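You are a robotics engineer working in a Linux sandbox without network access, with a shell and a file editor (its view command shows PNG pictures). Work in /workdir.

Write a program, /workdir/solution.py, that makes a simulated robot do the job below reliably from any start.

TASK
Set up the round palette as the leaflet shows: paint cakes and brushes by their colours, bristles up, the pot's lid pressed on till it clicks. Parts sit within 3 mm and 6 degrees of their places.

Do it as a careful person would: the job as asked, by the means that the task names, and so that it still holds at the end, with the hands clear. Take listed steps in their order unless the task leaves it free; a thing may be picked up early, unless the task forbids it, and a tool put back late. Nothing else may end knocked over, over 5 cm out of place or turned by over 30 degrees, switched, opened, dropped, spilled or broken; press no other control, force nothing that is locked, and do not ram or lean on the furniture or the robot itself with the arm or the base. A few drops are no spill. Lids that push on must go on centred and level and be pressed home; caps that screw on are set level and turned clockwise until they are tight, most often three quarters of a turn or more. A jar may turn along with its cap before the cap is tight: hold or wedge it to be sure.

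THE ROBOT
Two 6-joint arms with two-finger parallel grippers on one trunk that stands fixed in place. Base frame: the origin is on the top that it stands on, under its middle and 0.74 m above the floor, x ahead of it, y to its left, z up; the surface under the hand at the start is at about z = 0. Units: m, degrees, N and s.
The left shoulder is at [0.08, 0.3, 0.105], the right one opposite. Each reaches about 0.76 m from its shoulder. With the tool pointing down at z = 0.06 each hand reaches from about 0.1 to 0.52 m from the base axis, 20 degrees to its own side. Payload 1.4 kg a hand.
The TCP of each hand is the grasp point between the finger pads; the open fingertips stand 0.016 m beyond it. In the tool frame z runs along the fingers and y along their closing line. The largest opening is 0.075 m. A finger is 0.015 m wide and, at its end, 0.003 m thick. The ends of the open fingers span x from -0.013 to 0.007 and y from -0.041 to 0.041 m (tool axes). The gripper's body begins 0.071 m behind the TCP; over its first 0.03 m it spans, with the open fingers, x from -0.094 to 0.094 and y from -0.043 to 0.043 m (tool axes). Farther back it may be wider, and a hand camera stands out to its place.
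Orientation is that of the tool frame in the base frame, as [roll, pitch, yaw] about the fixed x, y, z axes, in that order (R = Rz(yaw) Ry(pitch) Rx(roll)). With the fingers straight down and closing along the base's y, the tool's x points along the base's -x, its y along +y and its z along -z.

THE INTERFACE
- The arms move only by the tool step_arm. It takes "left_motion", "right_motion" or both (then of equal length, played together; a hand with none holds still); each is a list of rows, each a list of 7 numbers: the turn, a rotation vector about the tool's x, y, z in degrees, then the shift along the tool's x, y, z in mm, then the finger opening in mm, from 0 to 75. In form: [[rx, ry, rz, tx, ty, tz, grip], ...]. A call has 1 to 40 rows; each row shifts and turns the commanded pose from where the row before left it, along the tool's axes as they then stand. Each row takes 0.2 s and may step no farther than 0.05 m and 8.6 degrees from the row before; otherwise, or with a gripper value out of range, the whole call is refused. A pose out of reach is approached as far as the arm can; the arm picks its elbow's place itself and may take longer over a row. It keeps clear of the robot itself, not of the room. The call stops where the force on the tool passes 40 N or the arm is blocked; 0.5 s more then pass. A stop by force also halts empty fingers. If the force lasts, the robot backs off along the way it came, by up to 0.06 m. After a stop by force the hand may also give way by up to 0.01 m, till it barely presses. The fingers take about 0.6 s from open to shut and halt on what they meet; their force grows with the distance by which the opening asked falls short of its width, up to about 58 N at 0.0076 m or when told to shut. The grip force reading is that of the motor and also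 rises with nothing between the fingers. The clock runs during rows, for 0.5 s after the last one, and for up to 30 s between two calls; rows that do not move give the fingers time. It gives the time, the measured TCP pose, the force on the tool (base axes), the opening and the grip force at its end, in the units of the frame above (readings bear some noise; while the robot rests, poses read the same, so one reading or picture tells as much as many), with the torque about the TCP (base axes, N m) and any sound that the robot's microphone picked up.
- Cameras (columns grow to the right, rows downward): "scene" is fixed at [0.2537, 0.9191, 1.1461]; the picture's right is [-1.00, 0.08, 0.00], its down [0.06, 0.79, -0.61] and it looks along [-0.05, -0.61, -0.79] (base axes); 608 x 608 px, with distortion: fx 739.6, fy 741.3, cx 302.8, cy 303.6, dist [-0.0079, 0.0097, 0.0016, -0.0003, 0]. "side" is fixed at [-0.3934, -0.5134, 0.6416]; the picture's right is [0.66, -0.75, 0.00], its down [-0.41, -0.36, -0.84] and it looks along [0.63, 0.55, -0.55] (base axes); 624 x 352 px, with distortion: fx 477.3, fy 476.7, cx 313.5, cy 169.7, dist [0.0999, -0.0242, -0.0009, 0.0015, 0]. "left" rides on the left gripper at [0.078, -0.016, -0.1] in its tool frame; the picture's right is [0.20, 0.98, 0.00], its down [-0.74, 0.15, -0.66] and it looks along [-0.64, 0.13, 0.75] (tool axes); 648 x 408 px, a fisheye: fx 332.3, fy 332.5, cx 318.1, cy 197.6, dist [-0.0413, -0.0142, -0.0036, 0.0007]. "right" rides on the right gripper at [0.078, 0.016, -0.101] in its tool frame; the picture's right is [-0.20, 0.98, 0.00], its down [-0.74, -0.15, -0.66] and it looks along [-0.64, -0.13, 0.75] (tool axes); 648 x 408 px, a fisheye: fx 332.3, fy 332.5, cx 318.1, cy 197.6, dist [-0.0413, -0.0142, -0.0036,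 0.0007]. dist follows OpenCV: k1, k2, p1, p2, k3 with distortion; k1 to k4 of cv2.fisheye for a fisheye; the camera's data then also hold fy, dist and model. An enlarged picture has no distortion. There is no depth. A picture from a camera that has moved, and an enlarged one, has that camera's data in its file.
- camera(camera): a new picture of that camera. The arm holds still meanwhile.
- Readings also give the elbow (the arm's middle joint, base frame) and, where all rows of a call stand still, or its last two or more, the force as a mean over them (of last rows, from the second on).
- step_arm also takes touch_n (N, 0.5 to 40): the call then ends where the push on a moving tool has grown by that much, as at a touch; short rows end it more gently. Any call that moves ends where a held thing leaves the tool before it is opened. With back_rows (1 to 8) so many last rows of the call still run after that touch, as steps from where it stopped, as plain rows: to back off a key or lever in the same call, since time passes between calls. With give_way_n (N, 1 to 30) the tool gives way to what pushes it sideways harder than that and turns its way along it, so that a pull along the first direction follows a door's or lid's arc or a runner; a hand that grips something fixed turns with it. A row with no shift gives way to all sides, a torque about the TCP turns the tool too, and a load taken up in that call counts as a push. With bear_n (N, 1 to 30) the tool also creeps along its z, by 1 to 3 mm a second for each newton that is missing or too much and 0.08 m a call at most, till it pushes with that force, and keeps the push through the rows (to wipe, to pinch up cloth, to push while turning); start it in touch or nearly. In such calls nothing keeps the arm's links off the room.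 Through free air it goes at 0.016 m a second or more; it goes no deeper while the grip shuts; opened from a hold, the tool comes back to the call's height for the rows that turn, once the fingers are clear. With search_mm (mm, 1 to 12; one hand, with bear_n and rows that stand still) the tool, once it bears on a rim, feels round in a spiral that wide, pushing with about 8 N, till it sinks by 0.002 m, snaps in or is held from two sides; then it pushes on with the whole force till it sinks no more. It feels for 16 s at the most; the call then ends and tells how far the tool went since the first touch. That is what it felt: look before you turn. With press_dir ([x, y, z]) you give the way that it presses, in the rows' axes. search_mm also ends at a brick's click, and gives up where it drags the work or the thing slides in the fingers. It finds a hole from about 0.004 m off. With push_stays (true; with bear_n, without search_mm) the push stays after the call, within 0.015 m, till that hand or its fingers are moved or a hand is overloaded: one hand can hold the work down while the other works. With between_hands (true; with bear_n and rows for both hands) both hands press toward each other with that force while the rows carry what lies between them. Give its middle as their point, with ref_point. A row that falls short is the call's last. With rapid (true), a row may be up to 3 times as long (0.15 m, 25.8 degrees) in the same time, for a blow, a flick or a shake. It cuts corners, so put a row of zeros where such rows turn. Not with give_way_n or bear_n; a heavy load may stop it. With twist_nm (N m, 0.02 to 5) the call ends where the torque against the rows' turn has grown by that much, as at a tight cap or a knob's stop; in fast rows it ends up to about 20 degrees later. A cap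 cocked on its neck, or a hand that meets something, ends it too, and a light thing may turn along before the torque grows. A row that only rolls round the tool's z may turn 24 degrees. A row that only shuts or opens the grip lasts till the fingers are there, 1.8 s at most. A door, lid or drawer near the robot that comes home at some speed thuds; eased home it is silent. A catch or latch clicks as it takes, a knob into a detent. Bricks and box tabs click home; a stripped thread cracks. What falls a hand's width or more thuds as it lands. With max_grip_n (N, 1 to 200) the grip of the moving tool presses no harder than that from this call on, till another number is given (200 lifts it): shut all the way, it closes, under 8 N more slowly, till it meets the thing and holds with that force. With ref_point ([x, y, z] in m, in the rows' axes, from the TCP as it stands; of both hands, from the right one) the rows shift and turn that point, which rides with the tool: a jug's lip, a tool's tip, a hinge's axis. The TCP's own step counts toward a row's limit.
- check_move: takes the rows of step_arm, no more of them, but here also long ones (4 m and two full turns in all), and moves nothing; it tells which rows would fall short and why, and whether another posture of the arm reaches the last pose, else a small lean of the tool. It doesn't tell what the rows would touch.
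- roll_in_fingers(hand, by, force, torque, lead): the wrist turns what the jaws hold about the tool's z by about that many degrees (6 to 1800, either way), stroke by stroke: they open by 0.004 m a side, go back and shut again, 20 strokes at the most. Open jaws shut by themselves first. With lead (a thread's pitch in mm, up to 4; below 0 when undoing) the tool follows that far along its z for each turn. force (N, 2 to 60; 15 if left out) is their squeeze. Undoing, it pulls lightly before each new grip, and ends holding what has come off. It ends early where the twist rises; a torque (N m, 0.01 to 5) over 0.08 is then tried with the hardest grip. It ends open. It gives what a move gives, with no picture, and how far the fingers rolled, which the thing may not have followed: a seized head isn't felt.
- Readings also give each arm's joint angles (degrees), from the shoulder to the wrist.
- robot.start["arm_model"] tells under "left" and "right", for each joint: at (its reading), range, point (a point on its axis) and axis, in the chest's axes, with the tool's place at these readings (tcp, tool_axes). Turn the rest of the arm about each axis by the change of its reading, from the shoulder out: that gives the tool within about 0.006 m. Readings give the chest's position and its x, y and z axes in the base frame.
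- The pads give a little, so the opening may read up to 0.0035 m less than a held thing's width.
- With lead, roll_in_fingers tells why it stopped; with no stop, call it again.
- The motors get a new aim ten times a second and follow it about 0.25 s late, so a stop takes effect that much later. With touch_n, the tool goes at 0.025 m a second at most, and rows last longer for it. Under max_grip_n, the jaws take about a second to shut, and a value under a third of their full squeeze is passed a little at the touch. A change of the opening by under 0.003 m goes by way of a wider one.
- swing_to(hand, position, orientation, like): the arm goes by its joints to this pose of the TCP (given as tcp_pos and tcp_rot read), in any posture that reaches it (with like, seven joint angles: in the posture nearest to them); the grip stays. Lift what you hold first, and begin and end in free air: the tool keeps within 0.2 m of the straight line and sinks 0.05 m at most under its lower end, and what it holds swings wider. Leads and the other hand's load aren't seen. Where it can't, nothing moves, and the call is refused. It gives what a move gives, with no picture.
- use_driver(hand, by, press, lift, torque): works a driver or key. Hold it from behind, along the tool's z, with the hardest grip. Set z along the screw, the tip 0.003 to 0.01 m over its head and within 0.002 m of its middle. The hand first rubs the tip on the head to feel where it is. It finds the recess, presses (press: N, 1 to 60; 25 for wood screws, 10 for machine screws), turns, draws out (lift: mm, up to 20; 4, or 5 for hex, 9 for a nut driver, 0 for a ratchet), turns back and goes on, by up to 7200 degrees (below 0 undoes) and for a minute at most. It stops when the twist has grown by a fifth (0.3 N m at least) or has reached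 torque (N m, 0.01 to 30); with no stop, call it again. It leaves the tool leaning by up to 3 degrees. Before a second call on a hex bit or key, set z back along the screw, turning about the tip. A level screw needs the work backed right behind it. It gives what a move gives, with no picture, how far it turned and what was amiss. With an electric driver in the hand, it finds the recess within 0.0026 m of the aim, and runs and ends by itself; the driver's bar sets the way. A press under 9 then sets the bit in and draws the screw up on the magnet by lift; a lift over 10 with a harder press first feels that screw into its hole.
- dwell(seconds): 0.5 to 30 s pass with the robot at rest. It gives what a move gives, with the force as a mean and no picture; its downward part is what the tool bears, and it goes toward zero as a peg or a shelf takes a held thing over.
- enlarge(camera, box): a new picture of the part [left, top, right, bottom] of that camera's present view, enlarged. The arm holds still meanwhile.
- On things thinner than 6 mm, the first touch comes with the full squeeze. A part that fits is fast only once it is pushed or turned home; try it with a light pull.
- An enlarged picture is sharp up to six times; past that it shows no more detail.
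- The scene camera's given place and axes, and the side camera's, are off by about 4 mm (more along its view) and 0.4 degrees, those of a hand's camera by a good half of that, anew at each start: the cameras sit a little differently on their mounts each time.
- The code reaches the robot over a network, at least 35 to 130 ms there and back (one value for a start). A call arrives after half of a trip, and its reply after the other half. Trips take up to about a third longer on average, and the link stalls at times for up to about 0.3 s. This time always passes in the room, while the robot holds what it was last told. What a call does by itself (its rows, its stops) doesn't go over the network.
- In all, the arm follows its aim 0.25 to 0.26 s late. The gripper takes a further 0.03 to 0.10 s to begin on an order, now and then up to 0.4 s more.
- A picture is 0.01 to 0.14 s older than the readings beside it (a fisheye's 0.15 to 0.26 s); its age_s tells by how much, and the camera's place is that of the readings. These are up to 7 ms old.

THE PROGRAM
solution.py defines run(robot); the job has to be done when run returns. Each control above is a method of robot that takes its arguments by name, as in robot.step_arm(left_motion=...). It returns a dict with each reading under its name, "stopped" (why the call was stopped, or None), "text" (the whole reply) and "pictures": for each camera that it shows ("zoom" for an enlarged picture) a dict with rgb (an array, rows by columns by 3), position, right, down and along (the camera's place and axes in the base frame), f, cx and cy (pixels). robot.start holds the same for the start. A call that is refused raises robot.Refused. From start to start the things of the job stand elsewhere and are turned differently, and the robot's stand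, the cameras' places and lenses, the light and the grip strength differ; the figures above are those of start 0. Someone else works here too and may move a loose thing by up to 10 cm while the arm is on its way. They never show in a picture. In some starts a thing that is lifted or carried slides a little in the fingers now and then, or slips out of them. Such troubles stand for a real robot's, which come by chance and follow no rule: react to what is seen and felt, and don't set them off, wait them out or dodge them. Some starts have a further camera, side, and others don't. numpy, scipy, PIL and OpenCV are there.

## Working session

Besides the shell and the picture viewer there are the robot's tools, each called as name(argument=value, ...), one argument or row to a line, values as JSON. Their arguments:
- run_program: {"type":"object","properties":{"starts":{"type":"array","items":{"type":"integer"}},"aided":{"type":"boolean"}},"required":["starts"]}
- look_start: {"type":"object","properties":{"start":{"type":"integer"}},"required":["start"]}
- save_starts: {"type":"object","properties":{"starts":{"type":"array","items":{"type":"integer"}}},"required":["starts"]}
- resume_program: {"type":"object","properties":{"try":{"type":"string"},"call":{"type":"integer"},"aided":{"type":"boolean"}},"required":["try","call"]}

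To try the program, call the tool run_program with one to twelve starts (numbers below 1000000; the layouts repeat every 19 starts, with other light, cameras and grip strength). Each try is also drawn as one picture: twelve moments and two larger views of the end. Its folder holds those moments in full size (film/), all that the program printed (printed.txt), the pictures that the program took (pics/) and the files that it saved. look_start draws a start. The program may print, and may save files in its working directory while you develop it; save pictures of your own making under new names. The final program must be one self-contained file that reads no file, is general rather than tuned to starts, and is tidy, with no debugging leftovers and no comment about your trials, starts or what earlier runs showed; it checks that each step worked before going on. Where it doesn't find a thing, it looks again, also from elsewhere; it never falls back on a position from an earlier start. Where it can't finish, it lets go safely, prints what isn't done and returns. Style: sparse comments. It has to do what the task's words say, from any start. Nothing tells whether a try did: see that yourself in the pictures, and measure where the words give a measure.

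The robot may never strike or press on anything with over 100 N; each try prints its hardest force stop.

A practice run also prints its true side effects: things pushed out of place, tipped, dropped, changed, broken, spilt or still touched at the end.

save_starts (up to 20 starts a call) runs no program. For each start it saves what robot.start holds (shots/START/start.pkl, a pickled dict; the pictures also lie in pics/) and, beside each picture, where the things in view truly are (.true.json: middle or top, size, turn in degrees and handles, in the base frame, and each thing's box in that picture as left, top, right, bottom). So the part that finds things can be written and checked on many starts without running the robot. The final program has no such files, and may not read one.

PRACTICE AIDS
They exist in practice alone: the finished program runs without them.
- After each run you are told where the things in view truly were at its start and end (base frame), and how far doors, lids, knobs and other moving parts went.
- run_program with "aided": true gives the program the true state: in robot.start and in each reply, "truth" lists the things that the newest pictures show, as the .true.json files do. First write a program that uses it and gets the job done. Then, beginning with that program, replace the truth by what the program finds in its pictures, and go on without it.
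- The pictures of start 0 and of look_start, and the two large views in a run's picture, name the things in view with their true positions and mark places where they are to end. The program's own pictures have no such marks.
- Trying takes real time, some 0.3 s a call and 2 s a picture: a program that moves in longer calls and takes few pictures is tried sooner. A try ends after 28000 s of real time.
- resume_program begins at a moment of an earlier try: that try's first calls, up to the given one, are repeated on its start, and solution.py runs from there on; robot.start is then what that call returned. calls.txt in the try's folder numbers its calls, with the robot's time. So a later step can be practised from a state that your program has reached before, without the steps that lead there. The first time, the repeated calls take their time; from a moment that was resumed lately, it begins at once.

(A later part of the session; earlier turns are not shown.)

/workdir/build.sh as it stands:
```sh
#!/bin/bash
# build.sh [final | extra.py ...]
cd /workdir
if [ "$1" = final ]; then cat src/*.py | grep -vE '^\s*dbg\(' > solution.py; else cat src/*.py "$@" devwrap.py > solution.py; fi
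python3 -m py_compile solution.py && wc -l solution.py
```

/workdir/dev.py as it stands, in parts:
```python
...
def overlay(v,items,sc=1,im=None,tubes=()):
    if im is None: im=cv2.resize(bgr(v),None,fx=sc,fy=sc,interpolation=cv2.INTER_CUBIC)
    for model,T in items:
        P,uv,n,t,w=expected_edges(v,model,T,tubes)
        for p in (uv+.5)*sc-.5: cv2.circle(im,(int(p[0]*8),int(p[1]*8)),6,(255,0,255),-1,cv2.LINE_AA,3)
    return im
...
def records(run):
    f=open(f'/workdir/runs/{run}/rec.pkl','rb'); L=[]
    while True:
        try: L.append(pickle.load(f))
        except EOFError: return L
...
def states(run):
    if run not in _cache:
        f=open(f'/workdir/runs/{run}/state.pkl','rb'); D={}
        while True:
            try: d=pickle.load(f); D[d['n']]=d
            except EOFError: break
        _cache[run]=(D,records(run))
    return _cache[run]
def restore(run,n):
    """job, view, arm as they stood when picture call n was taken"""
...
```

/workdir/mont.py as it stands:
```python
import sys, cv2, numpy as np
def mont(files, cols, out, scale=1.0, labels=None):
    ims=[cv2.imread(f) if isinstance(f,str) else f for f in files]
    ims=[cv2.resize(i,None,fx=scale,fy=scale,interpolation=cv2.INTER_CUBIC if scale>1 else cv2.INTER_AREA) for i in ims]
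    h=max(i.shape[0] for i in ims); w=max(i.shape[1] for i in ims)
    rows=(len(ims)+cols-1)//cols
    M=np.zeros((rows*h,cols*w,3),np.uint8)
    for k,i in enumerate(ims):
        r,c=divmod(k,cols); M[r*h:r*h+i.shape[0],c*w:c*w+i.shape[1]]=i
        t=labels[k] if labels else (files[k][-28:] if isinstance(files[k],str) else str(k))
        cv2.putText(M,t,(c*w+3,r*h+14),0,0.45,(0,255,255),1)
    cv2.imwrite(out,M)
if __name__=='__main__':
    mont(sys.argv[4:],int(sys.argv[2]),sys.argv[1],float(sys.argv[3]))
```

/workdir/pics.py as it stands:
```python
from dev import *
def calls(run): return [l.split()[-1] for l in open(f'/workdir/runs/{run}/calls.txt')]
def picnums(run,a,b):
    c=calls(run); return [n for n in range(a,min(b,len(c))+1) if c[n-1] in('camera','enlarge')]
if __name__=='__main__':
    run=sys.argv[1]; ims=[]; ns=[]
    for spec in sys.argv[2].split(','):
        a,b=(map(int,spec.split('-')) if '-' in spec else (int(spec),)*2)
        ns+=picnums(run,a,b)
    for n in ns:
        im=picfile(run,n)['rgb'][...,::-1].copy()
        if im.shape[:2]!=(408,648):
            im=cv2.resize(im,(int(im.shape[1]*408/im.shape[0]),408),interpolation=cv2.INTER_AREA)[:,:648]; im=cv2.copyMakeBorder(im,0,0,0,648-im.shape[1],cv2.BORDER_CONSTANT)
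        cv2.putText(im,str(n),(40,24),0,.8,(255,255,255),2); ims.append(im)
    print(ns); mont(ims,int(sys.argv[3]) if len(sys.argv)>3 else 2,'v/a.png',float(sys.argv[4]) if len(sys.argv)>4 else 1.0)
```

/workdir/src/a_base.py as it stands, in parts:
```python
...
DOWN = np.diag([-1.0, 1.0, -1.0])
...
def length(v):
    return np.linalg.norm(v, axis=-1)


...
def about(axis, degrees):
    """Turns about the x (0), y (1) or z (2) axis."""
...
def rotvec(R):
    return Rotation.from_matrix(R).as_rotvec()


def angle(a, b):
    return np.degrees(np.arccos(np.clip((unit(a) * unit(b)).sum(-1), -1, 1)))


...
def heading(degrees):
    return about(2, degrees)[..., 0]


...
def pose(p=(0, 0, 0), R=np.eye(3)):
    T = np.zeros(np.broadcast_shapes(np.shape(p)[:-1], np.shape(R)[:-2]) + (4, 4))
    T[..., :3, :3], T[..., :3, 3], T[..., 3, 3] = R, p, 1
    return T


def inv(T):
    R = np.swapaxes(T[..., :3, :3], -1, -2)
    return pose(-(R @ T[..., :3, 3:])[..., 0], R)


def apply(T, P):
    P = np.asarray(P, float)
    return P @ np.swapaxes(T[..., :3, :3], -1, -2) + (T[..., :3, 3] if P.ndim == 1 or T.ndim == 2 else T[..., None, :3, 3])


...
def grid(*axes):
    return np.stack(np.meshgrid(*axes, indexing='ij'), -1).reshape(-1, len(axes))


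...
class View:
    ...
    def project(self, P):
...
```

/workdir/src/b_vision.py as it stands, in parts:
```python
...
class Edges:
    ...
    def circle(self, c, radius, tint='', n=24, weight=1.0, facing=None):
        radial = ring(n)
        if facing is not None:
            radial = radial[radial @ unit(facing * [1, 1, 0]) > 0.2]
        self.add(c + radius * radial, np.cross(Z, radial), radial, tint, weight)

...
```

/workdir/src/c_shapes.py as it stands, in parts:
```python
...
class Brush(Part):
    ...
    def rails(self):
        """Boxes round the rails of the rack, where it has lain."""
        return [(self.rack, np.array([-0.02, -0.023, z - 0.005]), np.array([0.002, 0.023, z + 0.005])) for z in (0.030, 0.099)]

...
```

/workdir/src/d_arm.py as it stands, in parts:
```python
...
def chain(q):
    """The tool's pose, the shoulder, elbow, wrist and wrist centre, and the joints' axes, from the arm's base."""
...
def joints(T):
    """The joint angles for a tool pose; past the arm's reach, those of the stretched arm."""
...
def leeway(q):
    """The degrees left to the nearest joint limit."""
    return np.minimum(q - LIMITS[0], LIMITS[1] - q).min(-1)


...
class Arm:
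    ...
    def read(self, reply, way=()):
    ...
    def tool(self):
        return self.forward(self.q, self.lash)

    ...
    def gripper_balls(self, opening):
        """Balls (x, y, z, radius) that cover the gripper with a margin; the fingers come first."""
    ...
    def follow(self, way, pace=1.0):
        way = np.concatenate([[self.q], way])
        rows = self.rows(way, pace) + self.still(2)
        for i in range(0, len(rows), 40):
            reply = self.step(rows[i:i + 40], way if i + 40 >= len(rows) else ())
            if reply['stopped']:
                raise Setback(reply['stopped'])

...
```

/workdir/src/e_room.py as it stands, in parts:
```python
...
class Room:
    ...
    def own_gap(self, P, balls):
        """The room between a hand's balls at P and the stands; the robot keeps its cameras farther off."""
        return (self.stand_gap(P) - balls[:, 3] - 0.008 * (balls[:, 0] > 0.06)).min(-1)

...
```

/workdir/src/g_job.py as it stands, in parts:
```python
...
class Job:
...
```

```bash
cd /workdir && cat lg.sh; grep -A12 "===== yellow brush" runs/012_start24/dev.log | grep -E "=====|gripped|confirm|SETB" | cut -c1-170 | head -24; grep -B7 "SETBACK dish" runs/012_start29/dev.log | cut -c1-200 | head -30
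```

```text
#!/bin/bash
# lg.sh RUN FROM_REGEX TO_REGEX [n]
awk "/$2/{f=1} f{print} f&&/$3/{if(c++)exit}" runs/$1/dev.log | python3 -c "
import sys,re
for i,l in enumerate(sys.stdin):
    if i>=${4:-60}: break
    l=re.sub(r'np.float64|array','',l); l=re.sub(r'(-?\d+\.\d{3,})',lambda m:('%.3f' if abs(float(m[1]))<.7 and ('found' in l or 'examine' in l) else '%.1f')%float(m[1]),l); print(re.sub(r'\[ ','[',re.sub(r' +',' ',l)).rstrip()[:190])"
===== yellow brush call 558 cost 44 ('right', True, 0.026, array([-74.,  12., 122.,  38., -26., 107.]), array([-16., -18., 141.,  36., -56., -64.]))
  confirm yellow brush 0.82 colour 0.3 [ 0.161  -0.7494 -0.0438] 0.1
  confirm yellow brush 0.82 colour 0.2 [ 0.8253 -0.0373 -0.0807] 0.0
  gripped 0.0239 [ 0.0884  0.2575 -0.6654] [ 0.6  0.3 -0.3]
SETBACK yellow brush the grasp missed call 568
===== yellow brush call 573 cost 67 ('right', True, 0.026, array([-74.,  13., 121.,  38., -26., 107.]), array([-16., -18., 141.,  36., -56., -64.]))
  confirm yellow brush 0.81 colour 0.2 [0.9039 0.66   0.2162] 0.3
  confirm yellow brush 0.89 colour 0.2 [ 0.7233  0.4975 -0.0254] 0.1
  gripped 0.0225 [ 0.651  -0.1631 -0.1025] [-0.6  2.7  1.2]
SETBACK yellow brush the grasp missed call 582
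===== yellow brush call 587 cost 89 ('right', True, 0.026, array([-74.,  13., 121.,  38., -26., 107.]), array([-16., -18., 141.,  36., -56., -64.]))
  confirm yellow brush 0.79 colour 0.2 [1.0535 0.6663 0.115 ] 0.1
  confirm yellow brush 0.90 colour 0.1 [ 0.5748 -0.3448 -0.1838] 0.0
  gripped 0.024 [ 0.2291  0.4441 -1.0379] [-0.9  1.4  2. ]
SETBACK yellow brush the grasp missed call 597
===== yellow brush call 602 cost 111 ('right', True, 0.026, array([-73.,  28.,  98.,  68., -24., 107.]), array([-20., -17., 145.,  31., -65., -66.]))
  confirm yellow brush 0.76 colour 0.4 [1.0492 2.0258 0.3482] 0.3
  confirm yellow brush 0.82 colour 0.2 [-0.2316 -0.396   0.5932] 0.1
  gripped 0.0152 [ 1.0436 -3.3707  0.2936] [ 0.  -0.2  1.3]
SETBACK yellow brush the grasp missed call 611
===== yellow brush call 616 cost 130 ('right', True, 0.026, array([-69.,   0., 137.,  15., -15., 109.]), array([-18., -17., 143.,  33., -60., -65.]))
  confirm yellow brush 0.75 colour 0.3 [0.3045 0.2713 0.0519] 0.3
  confirm yellow brush 0.87 colour 0.2 [ 0.2889  0.145  -0.2318] 0.1
  gripped 0.0162 [-0.0974  3.9697 -0.9514] [-1.2  2.2  2.3]
  seated black cake 0.97 35 [ 0.2256 -0.4166  0.0185] tilt 0.1 colour 0.6 call 337
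  seated brown cake 0.90 35 [0.3402 0.5926 0.0047] tilt 0.2 colour 0.3 call 337
===== dish call 337 cost 23 ('left', True, 0.056, array([-10., -23., 148.,  61.,   4., -31.]), array([-68.,  34.,  79.,  66.,  -5., 102.]))
  confirm dish 0.84 colour 1.8 [ 0.0541  0.2592 -0.3749] 0.0
TEXT call 340 ["left hand out of reach, approached as far as the arm can: row 2 (row 2: the arm would meet the robot's body; short by 0.004 m and 0.0 degrees)", "left joints allow a turn about the too
  confirm dish 0.85 colour 1.3 [-0.3423 -0.419  -0.4084] 0.0
  lower 18.3 [ 2.3422  1.8179 25.8066] [-0.3  1.   0.3]
SETBACK dish the fingers did not get round it call 342
--
===== dish call 348 cost 47 ('left', True, 0.056, array([-10., -23., 147.,  61.,   4., -31.]), array([-68.,  34.,  79.,  66.,  -5., 102.]))
TEXT call 350 ["left hand out of reach, approached as far as the arm can: row 1 (row 1: the arm would meet the robot's body; short by 0.006 m and 0.0 degrees)", "left joints allow a turn about the too
  confirm dish 0.84 colour 1.6 [-1.0329 -0.4661 -0.3864] 0.1
TEXT call 352 ["left hand out of reach, approached as far as the arm can: row 2 (row 2: the arm would meet the robot's body; short by 0.005 m and 0.0 degrees)", "left joints allow a turn about the too
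  confirm dish 0.83 colour 1.7 [ 0.0682  0.0368 -0.1629] 0.1
TEXT call 354 ["left hand out of reach, approached as far as the arm can: row 2 (row 2: the arm would meet the robot's body; short by 0.004 m and 0.0 degrees)", "left joints allow a turn about the too
  lower 16.7 [ 2.8029  1.7216 24.8237] [-0.5  0.   1.6]
SETBACK dish the fingers did not get round it call 354
--
===== dish call 355 cost 78 ('left', True, 0.056, array([-10., -23., 148.,  61.,   4., -31.]), array([-68.,  34.,  79.,  66.,  -5., 102.]))
TEXT call 356 ["left hand out of reach, approached as far as the arm can: row 1 (row 1: the arm would meet the robot's body; short by 0.004 m and 0.0 degrees)", "left joints allow a turn about the too
  confirm dish 0.82 colour 1.2 [-0.0603  0.1498  0.3014] 0.1
TEXT call 358 ["left hand out of reach, approached as far as the arm can: row 2 (row 2: the arm would meet the robot's body; short by 0.004 m and 0.0 degrees)", "left joints allow a turn about the too
  confirm dish 0.81 colour 1.1 [ 0.0682 -0.1206 -0.0486] 0.0
TEXT call 360 ["left hand out of reach, approached as far as the arm can: row 2 (row 2: the arm would meet the robot's body; short by 0.003 m and 0.0 degrees)", "left joints allow a turn about the too
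  lower 19.6 [ 3.033   1.5644 28.6697] [ 0.8 -0.7 -0.3]
SETBACK dish the fingers did not get round it call 360
===== dish call 361 cost 85 ('right', False, 0.056, array([ 72.,  52.,  57.,  49., -36., -51.]), array([ 72.,  19., 114.,  13., -19., -23.]))
  confirm dish 0.68 colour 1.6 [1.8508 1.9385 0.572 ] 0.1
  confirm dish 0.57 colour 1.9 [-0.8179  0.374   0.3438] 0.1
  lower 7.7 [ 1.2698 -0.4879  6.3858] [0.4 0.8 1.8]
```

```bash
cd /workdir && grep -E "===== .*brush|gripped|SETBACK" runs/012_start24/dev.log | tail -22 | cut -c1-150; for r in 25 27; do grep -B9 "SETBACK yellow" runs/012_start$r/dev.log | grep -E "=====|gripped" | cut -c1-150; done; python3 pics.py 012_start24 558-572,630-636 3 1
```

```text
  gripped 0.011 [-0.0907 -0.3508 -1.3852] [0.6 0.3 1.1]
===== yellow brush call 558 cost 44 ('right', True, 0.026, array([-74.,  12., 122.,  38., -26., 107.]), array([-16., -18., 141.,  36., -56., -64.]))
  gripped 0.0239 [ 0.0884  0.2575 -0.6654] [ 0.6  0.3 -0.3]
SETBACK yellow brush the grasp missed call 568
===== yellow brush call 573 cost 67 ('right', True, 0.026, array([-74.,  13., 121.,  38., -26., 107.]), array([-16., -18., 141.,  36., -56., -64.]))
  gripped 0.0225 [ 0.651  -0.1631 -0.1025] [-0.6  2.7  1.2]
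SETBACK yellow brush the grasp missed call 582
===== yellow brush call 587 cost 89 ('right', True, 0.026, array([-74.,  13., 121.,  38., -26., 107.]), array([-16., -18., 141.,  36., -56., -64.]))
  gripped 0.024 [ 0.2291  0.4441 -1.0379] [-0.9  1.4  2. ]
SETBACK yellow brush the grasp missed call 597
===== yellow brush call 602 cost 111 ('right', True, 0.026, array([-73.,  28.,  98.,  68., -24., 107.]), array([-20., -17., 145.,  31., -65., -66.]))
  gripped 0.0152 [ 1.0436 -3.3707  0.2936] [ 0.  -0.2  1.3]
SETBACK yellow brush the grasp missed call 611
===== yellow brush call 616 cost 130 ('right', True, 0.026, array([-69.,   0., 137.,  15., -15., 109.]), array([-18., -17., 143.,  33., -60., -65.]))
  gripped 0.0162 [-0.0974  3.9697 -0.9514] [-1.2  2.2  2.3]
SETBACK yellow brush the grasp missed call 625
===== yellow brush call 630 cost 130 ('right', False, 0.026, array([-52.,  24.,  94.,  59.,  -2., -52.]), array([-23.,  19., 104.,  59.,   8.,  96.]))
  gripped 0.011 [ 0.6195 -0.4765 -0.6918] [-0.7 -0.7  0.5]
===== yellow brush call 653 cost 30 ('right', True, 0.026, array([-38.,  20., 111.,  53., -20.,  85.]), array([-20., -17., 145.,  31., -65., -66.]))
  gripped 0.0108 [ 0.9879  0.4056 -0.0958] [-0.1 -1.3  2.4]
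===== red brush call 678 cost 39 ('right', True, 0.026, array([-33.,  29.,  93.,  74.,  12., -32.]), array([ 53., -40., 162.,  18.,  66.,  46.]))
  gripped 0.0109 [-0.3266  0.2961 -1.1477] [-0.5  1.1 -0.2]
===== yellow brush call 500 cost 85 ('right', True, 0.026, array([-70.,  17., 118.,  66., -32., 109.]), array([  4., -18., 151.,   2., -59., -41.]))
  gripped 0.0153 [ 0.6637 -4.2751 -0.2525] [-0.1 -0.9  1.2]
===== yellow brush call 515 cost 109 ('right', True, 0.026, array([-70.,  17., 117.,  67., -32., 109.]), array([  4., -18., 151.,   2., -59., -41.]))
  gripped 0.0161 [ 1.6261 -2.5705 -0.9937] [-0.4 -2.6 -1. ]
===== yellow brush call 568 cost 45 ('right', True, 0.026, array([-75.,  13., 121.,  38., -28., 108.]), array([-17., -19., 142.,  36., -57., -64.]))
  gripped 0.024 [ 0.246  -0.847  -0.4787] [-0.6  0.8  0.2]
===== yellow brush call 583 cost 67 ('right', True, 0.026, array([-75.,  13., 121.,  38., -28., 108.]), array([-17., -19., 142.,  36., -57., -64.]))
  gripped 0.0239 [ 0.4725 -0.9615 -0.3202] [-0.4  0.6  2.6]
[560, 562, 571, 630, 632, 634]
```

View /workdir/v/a.png

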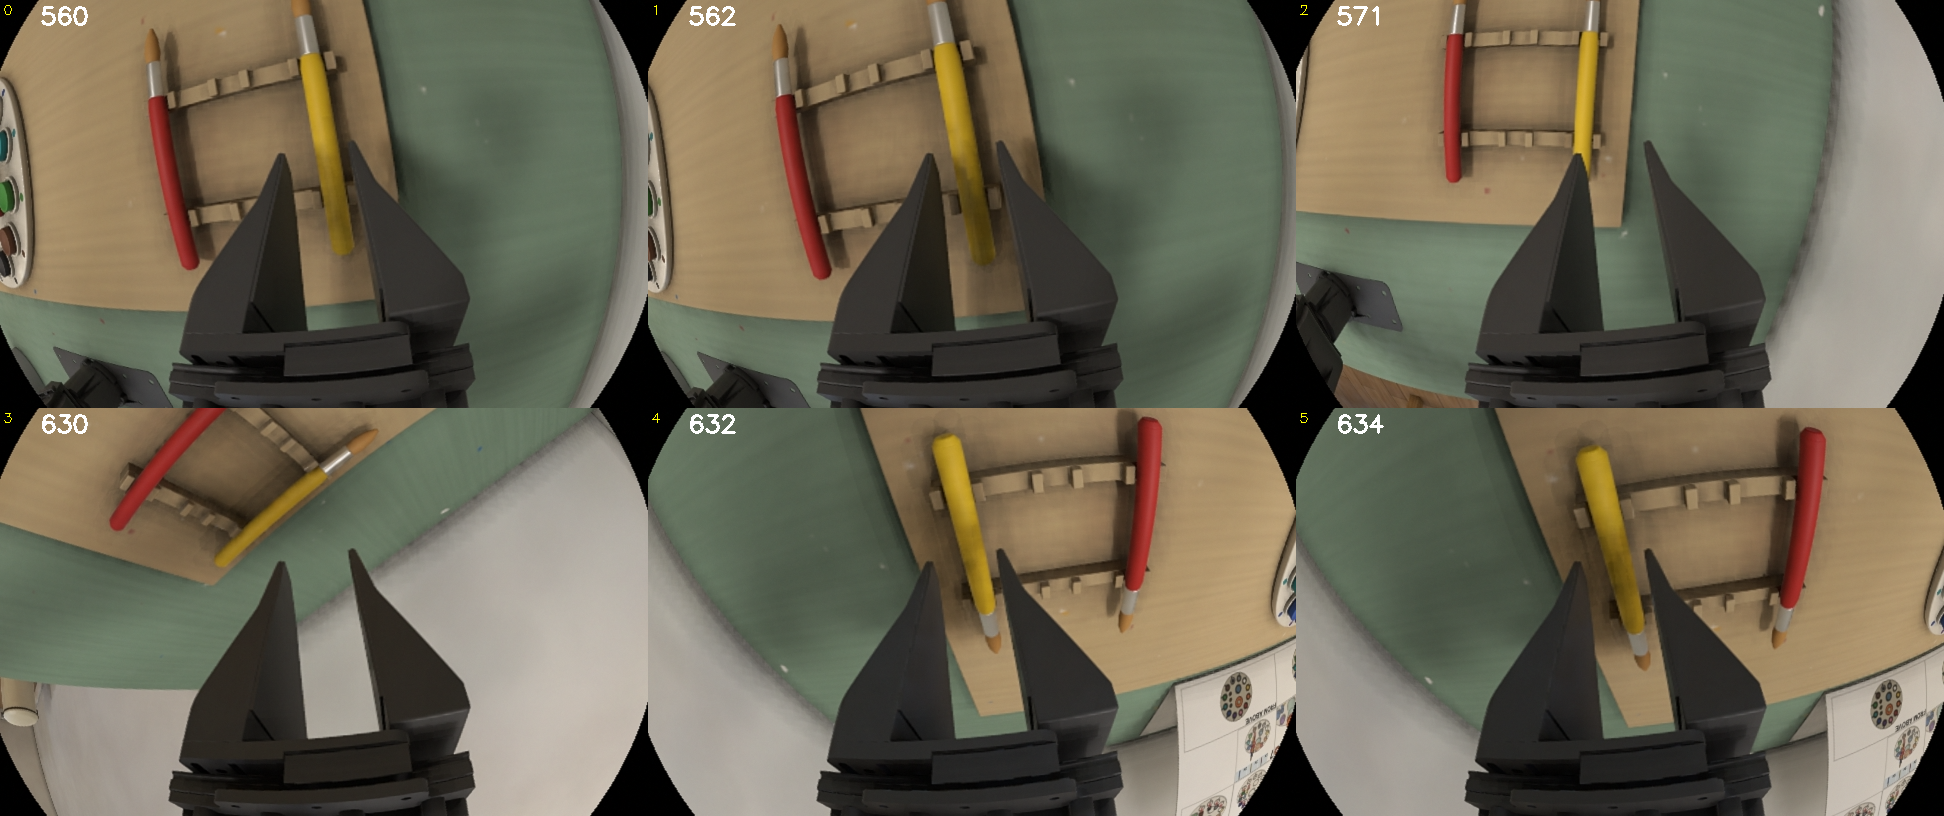

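```bash
cd /workdir && cat > t7.py <<'E'
from dev import *
rows=[]
for run in sorted(r for r in os.listdir('runs') if r.startswith('012')):
    L=records(run); D,_=states(run)
    for n,(nm,k,r) in enumerate(L):
        if nm=='step_arm' and 'max_grip_n' in k:
            h='left' if 'left_motion' in k else 'right'
            m=max(x for x in D if x<n); d=D[m]
            if n<400: continue
            job,v,_=restore(run,m); arm=[a for a in job.arms if a.hand==h][0]; arm.read(r)
            p=min((p for p in job.parts if p.T is not None),key=lambda p:length(p.centre-arm.tool[:3,3]))
            if not p.slim: continue
            tr=[t for t in v.truth if 'brush' in t['name'] and length(np.array(t['centre'])-apply(p.T,.075*Z))<.01]
            E=np.concatenate([np.linspace(a,b,60) for a,b in(([.004,0,.0158],[-.007,0,.0158]),([-.007,0,.0158],[-.028,0,-.007]),([-.028,0,-.007],[-.046,0,-.034]),([.004,0,.0158],[.006,0,-.007]))])
            out=[]
            for side in(-1,1):
                B=apply(inv(p.T)@arm.tool,E+side*.012*Y); 
                for z in(.030,.099):
                    s=np.abs(B[:,2]-z)<.004; out.append(B[s,0].min() if s.any() else .099)
            rows.append((L[n+1][2][h+'_gripper_width'],run[-2:],n,p.name[:3],np.array(out)*1e3,(apply(inv(p.T)@arm.tool,[-.0015,0,.0158])*1e3).round(),angle(arm.tool[:3,2],p.T[:3,2]).round(),np.degrees(np.arcsin(arm.tool[2,1])).round()))
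for r in sorted(rows,key=lambda r:r[4].min())[:26]: print(*r)
E
python3 t7.py
```

```text
0.0108 21 461 blu [99.     4.208 99.     4.265] [-3. -1. 52.] 124.0 0.0
0.0162 24 623 yel [99.     4.6   99.    12.128] [-5.  4. 52.] 116.0 18.0
0.024 27 576 yel [99.     5.996 99.     5.94 ] [-5. -1. 52.] 120.0 -0.0
0.0239 24 566 yel [99.     6.157 99.     6.191] [-5.  0. 52.] 120.0 0.0
0.0161 25 522 yel [99.    17.796 99.     6.197] [-4. -1. 51.] 112.0 -29.0
0.024 24 595 yel [99.     6.5   99.     6.421] [-5.  1. 51.] 120.0 -0.0
0.011 26 524 blu [99.     6.65  99.     6.518] [-4.  0. 52.] 120.0 -0.0
0.0239 27 590 yel [99.     6.631 99.     6.781] [-5. -0. 51.] 120.0 -0.0
0.0153 25 508 yel [99.    18.043 99.     6.804] [-3. -2. 52.] 112.0 -29.0
0.0225 24 580 yel [99.     7.105 99.     6.958] [-4.  0. 51.] 120.0 -0.0
0.011 24 539 blu [99.    13.216 99.     9.186] [-6.  1. 53.] 112.0 -10.0
0.0152 24 609 yel [99.    17.46  99.    10.113] [-3. -2. 52.] 112.0 -19.0
0.0109 21 430 blu [99.    14.857 99.    10.75 ] [-5.  1. 52.] 112.0 -10.0
0.0112 27 605 yel [99.    14.89  99.    10.751] [-5.  2. 52.] 112.0 -10.0
0.0108 22 507 yel [99.    15.142 99.    11.063] [-4.  2. 53.] 112.0 -10.0
0.0111 27 551 blu [99.    15.845 99.    11.333] [-5.  4. 51.] 112.0 -10.0
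0.0108 28 468 blu [99.    11.605 99.    11.428] [-5.  1. 54.] 112.0 0.0
0.0112 25 483 blu [99.    15.846 99.    11.497] [-4.  2. 52.] 112.0 -10.0
0.011 21 486 yel [99.    16.071 99.    11.862] [-4.  1. 51.] 112.0 -10.0
0.0108 30 621 blu [99.    16.702 99.    12.124] [-3.  0. 52.] 112.0 -10.0
0.0109 30 645 yel [99.    16.353 99.    12.126] [-4.  1. 52.] 112.0 -10.0
0.011 20 600 yel [99.    16.815 99.    12.376] [-3.  1. 52.] 112.0 -10.0
0.0108 19 585 yel [99.    12.641 99.    12.683] [-5. -1. 54.] 112.0 0.0
0.011 26 549 yel [99.   12.85 99.   12.85] [-4. -1. 54.] 112.0 0.0
0.011 20 576 blu [99.    17.204 99.    12.964] [-4.  1. 51.] 112.0 -10.0
0.0109 28 493 yel [99.    13.056 99.    12.983] [-5. -0. 52.] 112.0 -0.0
```

```bash
cd /workdir && cat > ex5.py <<'E'


CAP = 3000
def run(robot):
    import pickle, re
    job = Job(robot); arm = job.arms[1]; rng = np.random.default_rng(int(abs(robot.start['left_tcp_pos'][0]) * 1e6))
    arm.opening = 0.044
    arm.follow([np.array([0, -5, 110, 70, 0, 0.])])
    base = arm.base; out = []
    for k in range(1500):
        yaw = rng.uniform(-110, 110)
        R = about(2, yaw) @ about(1, rng.uniform(-35, 42)) @ about(0, rng.uniform(-35, 35)) @ about(2, rng.uniform(-108, 108)) @ DOWN
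        z = rng.uniform(0.01, 0.09); op = rng.uniform(0.02, 0.075)
        Ts = pose(np.outer(np.arange(0.26, 0.05, -0.005), heading(yaw)) + (z - 0.105) * Z, R)
        q = joints(Ts); ok = leeway(q) > 0
        balls, _ = arm.gripper_balls(op)
        gap = job.room.own_gap(apply(base @ Ts, balls[:, :3]), balls)
        idx = np.flatnonzero(ok & (gap < 0.05) & (gap > -0.02))
        if len(idx) < 6 or gap[idx[0]] < 0.035 or gap[idx[-1]] > 0.02 or np.ptp(idx) >= len(idx): continue
        q0 = q[idx[0]]; qa = np.r_[q0[0], arm.q[1:4], q0[4:]]
        way = np.concatenate([np.linspace(arm.q, qa, 7), np.linspace(qa, q0, 5)[1:], q[idx[1:29]]])
        T = chain(way)[0]; D = inv(T[:-1]) @ T[1:]
        rows = np.c_[np.degrees(rotvec(D[:, :3, :3])), D[:, :3, 3] * 1000, np.full(len(D), op * 1000)].tolist()
        try: r = robot.check_move(left_motion=rows)
        except robot.Refused as e: continue
        out.append((way[1:], op, r['text']))
        if len(out) < 3: print(r['text'][:500], list(r))
        if len(out) >= 300: break
    pickle.dump(out, open('cm.pkl', 'wb')); print(len(out))
E
./build.sh ex5.py
```

```text
2183 solution.py
```

run_program(
  starts=[3,9],
  aided=true,
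)

```text
start 3: the program ran to its end; ended at 41 s after 301 calls; force stops 0; side effects: none; picture: runs/013_start3/film.png
truly, at the start (base frame, m): paint cake middle [0.305, -0.227, 0.02], turned 102.0 degrees; paint cake middle [0.183, -0.264, 0.02], turned 71.0 degrees; paint cake middle [0.138, -0.169, 0.008], turned 35.0 degrees; paint cake middle [0.192, 0.414, 0.02], turned -80.0 degrees; paint cake middle [0.277, 0.458, 0.015], turned -55.0 degrees; paint cake middle [0.226, 0.194, 0.02], turned -90.0 degrees; paint cake middle [0.294, 0.263, 0.02], turned -90.0 degrees; paint cake middle [0.297, -0.177, 0.02], turned -90.0 degrees; paint cake middle [0.245, 0.279, 0.02], turned 30.0 degrees; paint cake middle [0.161, 0.348, 0.014], turned 134.0 degrees; paint cake middle [0.296, 0.195, 0.02], turned -90.0 degrees; paint cake middle [0.333, 0.348, 0.02], turned -174.0 degrees; round brush middle [0.287, -0.352, 0.028], turned -90.0 degrees; round brush middle [0.287, -0.398, 0.028], turned -90.0 degrees; round brush middle [0.287, -0.306, 0.028], turned -90.0 degrees; rinsing pot middle [0.396, 0.247, 0.04], turned 126.0 degrees
truly, at the end (base frame, m): paint cake middle [0.305, -0.227, 0.02], turned 102.0 degrees; paint cake middle [0.183, -0.264, 0.02], turned 71.0 degrees; paint cake middle [0.138, -0.169, 0.008], turned 35.0 degrees; paint cake middle [0.192, 0.414, 0.02], turned -80.0 degrees; paint cake middle [0.277, 0.458, 0.015], turned -55.0 degrees; paint cake middle [0.226, 0.194, 0.02], turned -90.0 degrees; paint cake middle [0.294, 0.263, 0.02], turned -90.0 degrees; paint cake middle [0.297, -0.177, 0.02], turned -90.0 degrees; paint cake middle [0.245, 0.279, 0.02], turned 30.0 degrees; paint cake middle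 [0.161, 0.348, 0.014], turned 134.0 degrees; paint cake middle [0.296, 0.195, 0.02], turned -90.0 degrees; paint cake middle [0.333, 0.348, 0.02], turned -174.0 degrees; round brush middle [0.287, -0.352, 0.028], turned -90.0 degrees; round brush middle [0.287, -0.398, 0.028], turned -90.0 degrees; round brush middle [0.287, -0.306, 0.028], turned -90.0 degrees; rinsing pot middle [0.396, 0.247, 0.04], turned 126.0 degrees
left hand would fall short: row 22, 23, 24, 25, 26, 27, 28, 29, 30, 31, 32, 33 (row 22: the arm would meet the robot's body; short by 0.005 m and 0.0 degrees; no clear posture reaches the last pose from here) ['stopped', 'text', 'left hand would fall short', 'truth', 'pictures']
left hand would fall short: row 22, 23, 24, 25, 26 (row 22: the arm would meet the robot's body; short by 0.004 m and 0.0 degrees; no clear posture reaches the last pose from here; it does with the tool turned by [0.0, 15.0, -2.0] degrees about the base axes) ['stopped', 'text', 'left hand would fall short', 'truth', 'pictures']
300
calls 301 t 2.4 real 175 cpu 2

start 9: the program ran to its end; ended at 31 s after 301 calls; force stops 0; side effects: none; picture: runs/013_start9/film.png
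truly, at the start (base frame, m): paint cake middle [0.307, -0.126, 0.02], turned -30.0 degrees; paint cake middle [0.16, -0.182, 0.014], turned -92.0 degrees; paint cake middle [0.163, -0.105, 0.015], turned 146.0 degrees; paint cake middle [0.204, 0.475, 0.02], turned -71.0 degrees; paint cake middle [0.373, 0.445, 0.02], turned 21.0 degrees; paint cake middle [0.24, 0.291, 0.02], turned 8.0 degrees; paint cake middle [0.294, 0.363, 0.02], turned -90.0 degrees; paint cake middle [0.297, -0.077, 0.02], turned -90.0 degrees; paint cake middle [0.206, 0.342, 0.02], turned 76.0 degrees; paint cake middle [0.161, 0.425, 0.014], turned 102.0 degrees; paint cake middle [0.296, 0.295, 0.02], turned -90.0 degrees; paint cake middle [0.314, 0.427, 0.02], turned 127.0 degrees; round brush middle [0.287, -0.252, 0.028], turned -90.0 degrees; round brush middle [0.287, -0.298, 0.028], turned -90.0 degrees; round brush middle [0.287, -0.206, 0.028], turned -90.0 degrees; rinsing pot middle [0.471, 0.318, 0.04], turned 77.0 degrees
truly, at the end (base frame, m): paint cake middle [0.307, -0.126, 0.02], turned -30.0 degrees; paint cake middle [0.16, -0.182, 0.014], turned -92.0 degrees; paint cake middle [0.163, -0.105, 0.015], turned 146.0 degrees; paint cake middle [0.204, 0.475, 0.02], turned -71.0 degrees; paint cake middle [0.373, 0.445, 0.02], turned 21.0 degrees; paint cake middle [0.24, 0.291, 0.02], turned 8.0 degrees; paint cake middle [0.294, 0.363, 0.02], turned -90.0 degrees; paint cake middle [0.297, -0.077, 0.02], turned -90.0 degrees; paint cake middle [0.206, 0.342, 0.02], turned 76.0 degrees; paint cake middle [0.161, 0.425, 0.014], turned 102.0 degrees; paint cake middle [0.296, 0.295, 0.02], turned -90.0 degrees; paint cake middle [0.314, 0.427, 0.02], turned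 127.0 degrees; round brush middle [0.287, -0.252, 0.028], turned -90.0 degrees; round brush middle [0.287, -0.298, 0.028], turned -90.0 degrees; round brush middle [0.287, -0.206, 0.028], turned -90.0 degrees; rinsing pot middle [0.471, 0.318, 0.04], turned 77.0 degrees
left hand would fall short: row 20, 21, 22, 23, 24, 25, 26 (row 20: the arm would meet the robot's body; short by 0.005 m and 0.0 degrees; no clear posture reaches the last pose from here) ['stopped', 'text', 'left hand would fall short', 'truth', 'pictures']
left hand would fall short: row 20, 21, 22, 23, 24, 25 (row 20: the arm would meet the robot's body; short by 0.004 m and 0.0 degrees; no clear posture reaches the last pose from here; it does with the tool turned by [-26.0, 12.0, 9.0] degrees about the base axes) ['stopped', 'text', 'left hand would fall short', 'truth', 'pictures']
300
calls 301 t 2.6 real 173 cpu 2
```

```bash
cd /workdir && python3 - <<'E'
from dev import *
ims=[]
for run,n,name in(('012_start24',562,'yellow brush'),('012_start24',535,'blue brush'),('012_start21',457,'blue brush')):
    D,_=states(run); n=max(x for x in D if x<=n)
    job,v,arm=restore(run,n); p=job.by[name]; print(n,p.T[:3,2],p.T[:3,3],arm.tool[:3,0],arm.tool[:3,2],arm.tool[:3,3])
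    im=overlay(v,[(p.model,p.T)],1)
    for T,lo,hi in p.rails():
        for P in apply(T,grid(*np.c_[lo,hi])): cv2.circle(im,tuple(np.int32(v.project(P))),2,(0,0,255),-1)
    ims.append(im)
mont(ims,3,'v/a.png',1)
E
```

```text
562 [-1.     0.001  0.   ] [ 0.313 -0.593  0.028] [ 0.866 -0.008  0.5  ] [ 0.5    0.004 -0.866] [ 0.252 -0.594  0.054]
535 [ 1.    -0.     0.001] [ 0.21  -0.546  0.028] [-0.929  0.065  0.364] [-0.37  -0.16  -0.915] [ 0.269 -0.541  0.054]
457 [ 0.765 -0.644  0.   ] [0.262 0.114 0.018] [-0.629  0.538  0.561] [-0.43   0.36  -0.828] [0.308 0.075 0.044]
```

View /workdir/v/a.png

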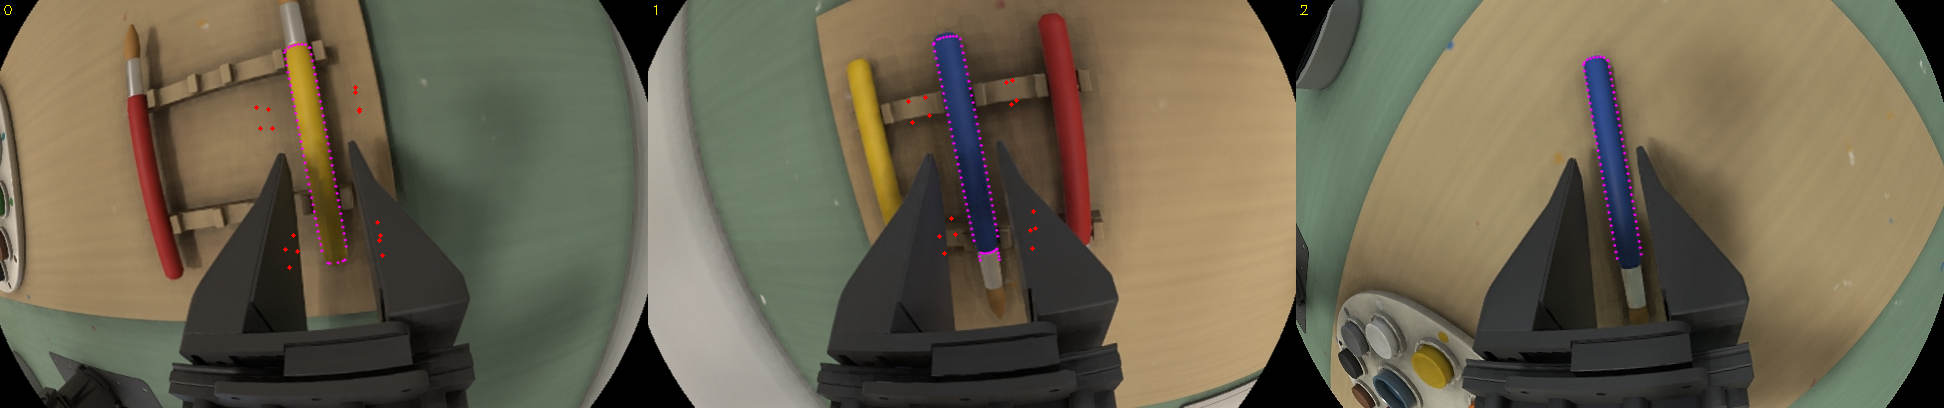

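```bash
cd /workdir && ls && cat build.sh && wc -l src/*
```

```text
__pycache__
build.sh
chk.py
dev.py
devwrap.py
ed.py
ex1.py
ex2.py
ex3.py
ex4.py
ex5.py
lg.sh
mont.py
off.py
old
pics
pics.py
runs
shots
solution.py
src
start0
t1.py
t2.py
t3.py
t4.py
t5.py
t6.py
t7.py
tl.py
v
world.py
#!/bin/bash
# build.sh [final | extra.py ...]
cd /workdir
if [ "$1" = final ]; then cat src/*.py | grep -vE '^\s*dbg\(' > solution.py; else cat src/*.py "$@" devwrap.py > solution.py; fi
python3 -m py_compile solution.py && wc -l solution.py
   204 src/a_base.py
   176 src/b_vision.py
   167 src/c_shapes.py
   273 src/d_arm.py
   153 src/e_room.py
   215 src/f_plan.py
   219 src/f_sight.py
   219 src/f_spot.py
   474 src/g_job.py
  2100 total
```

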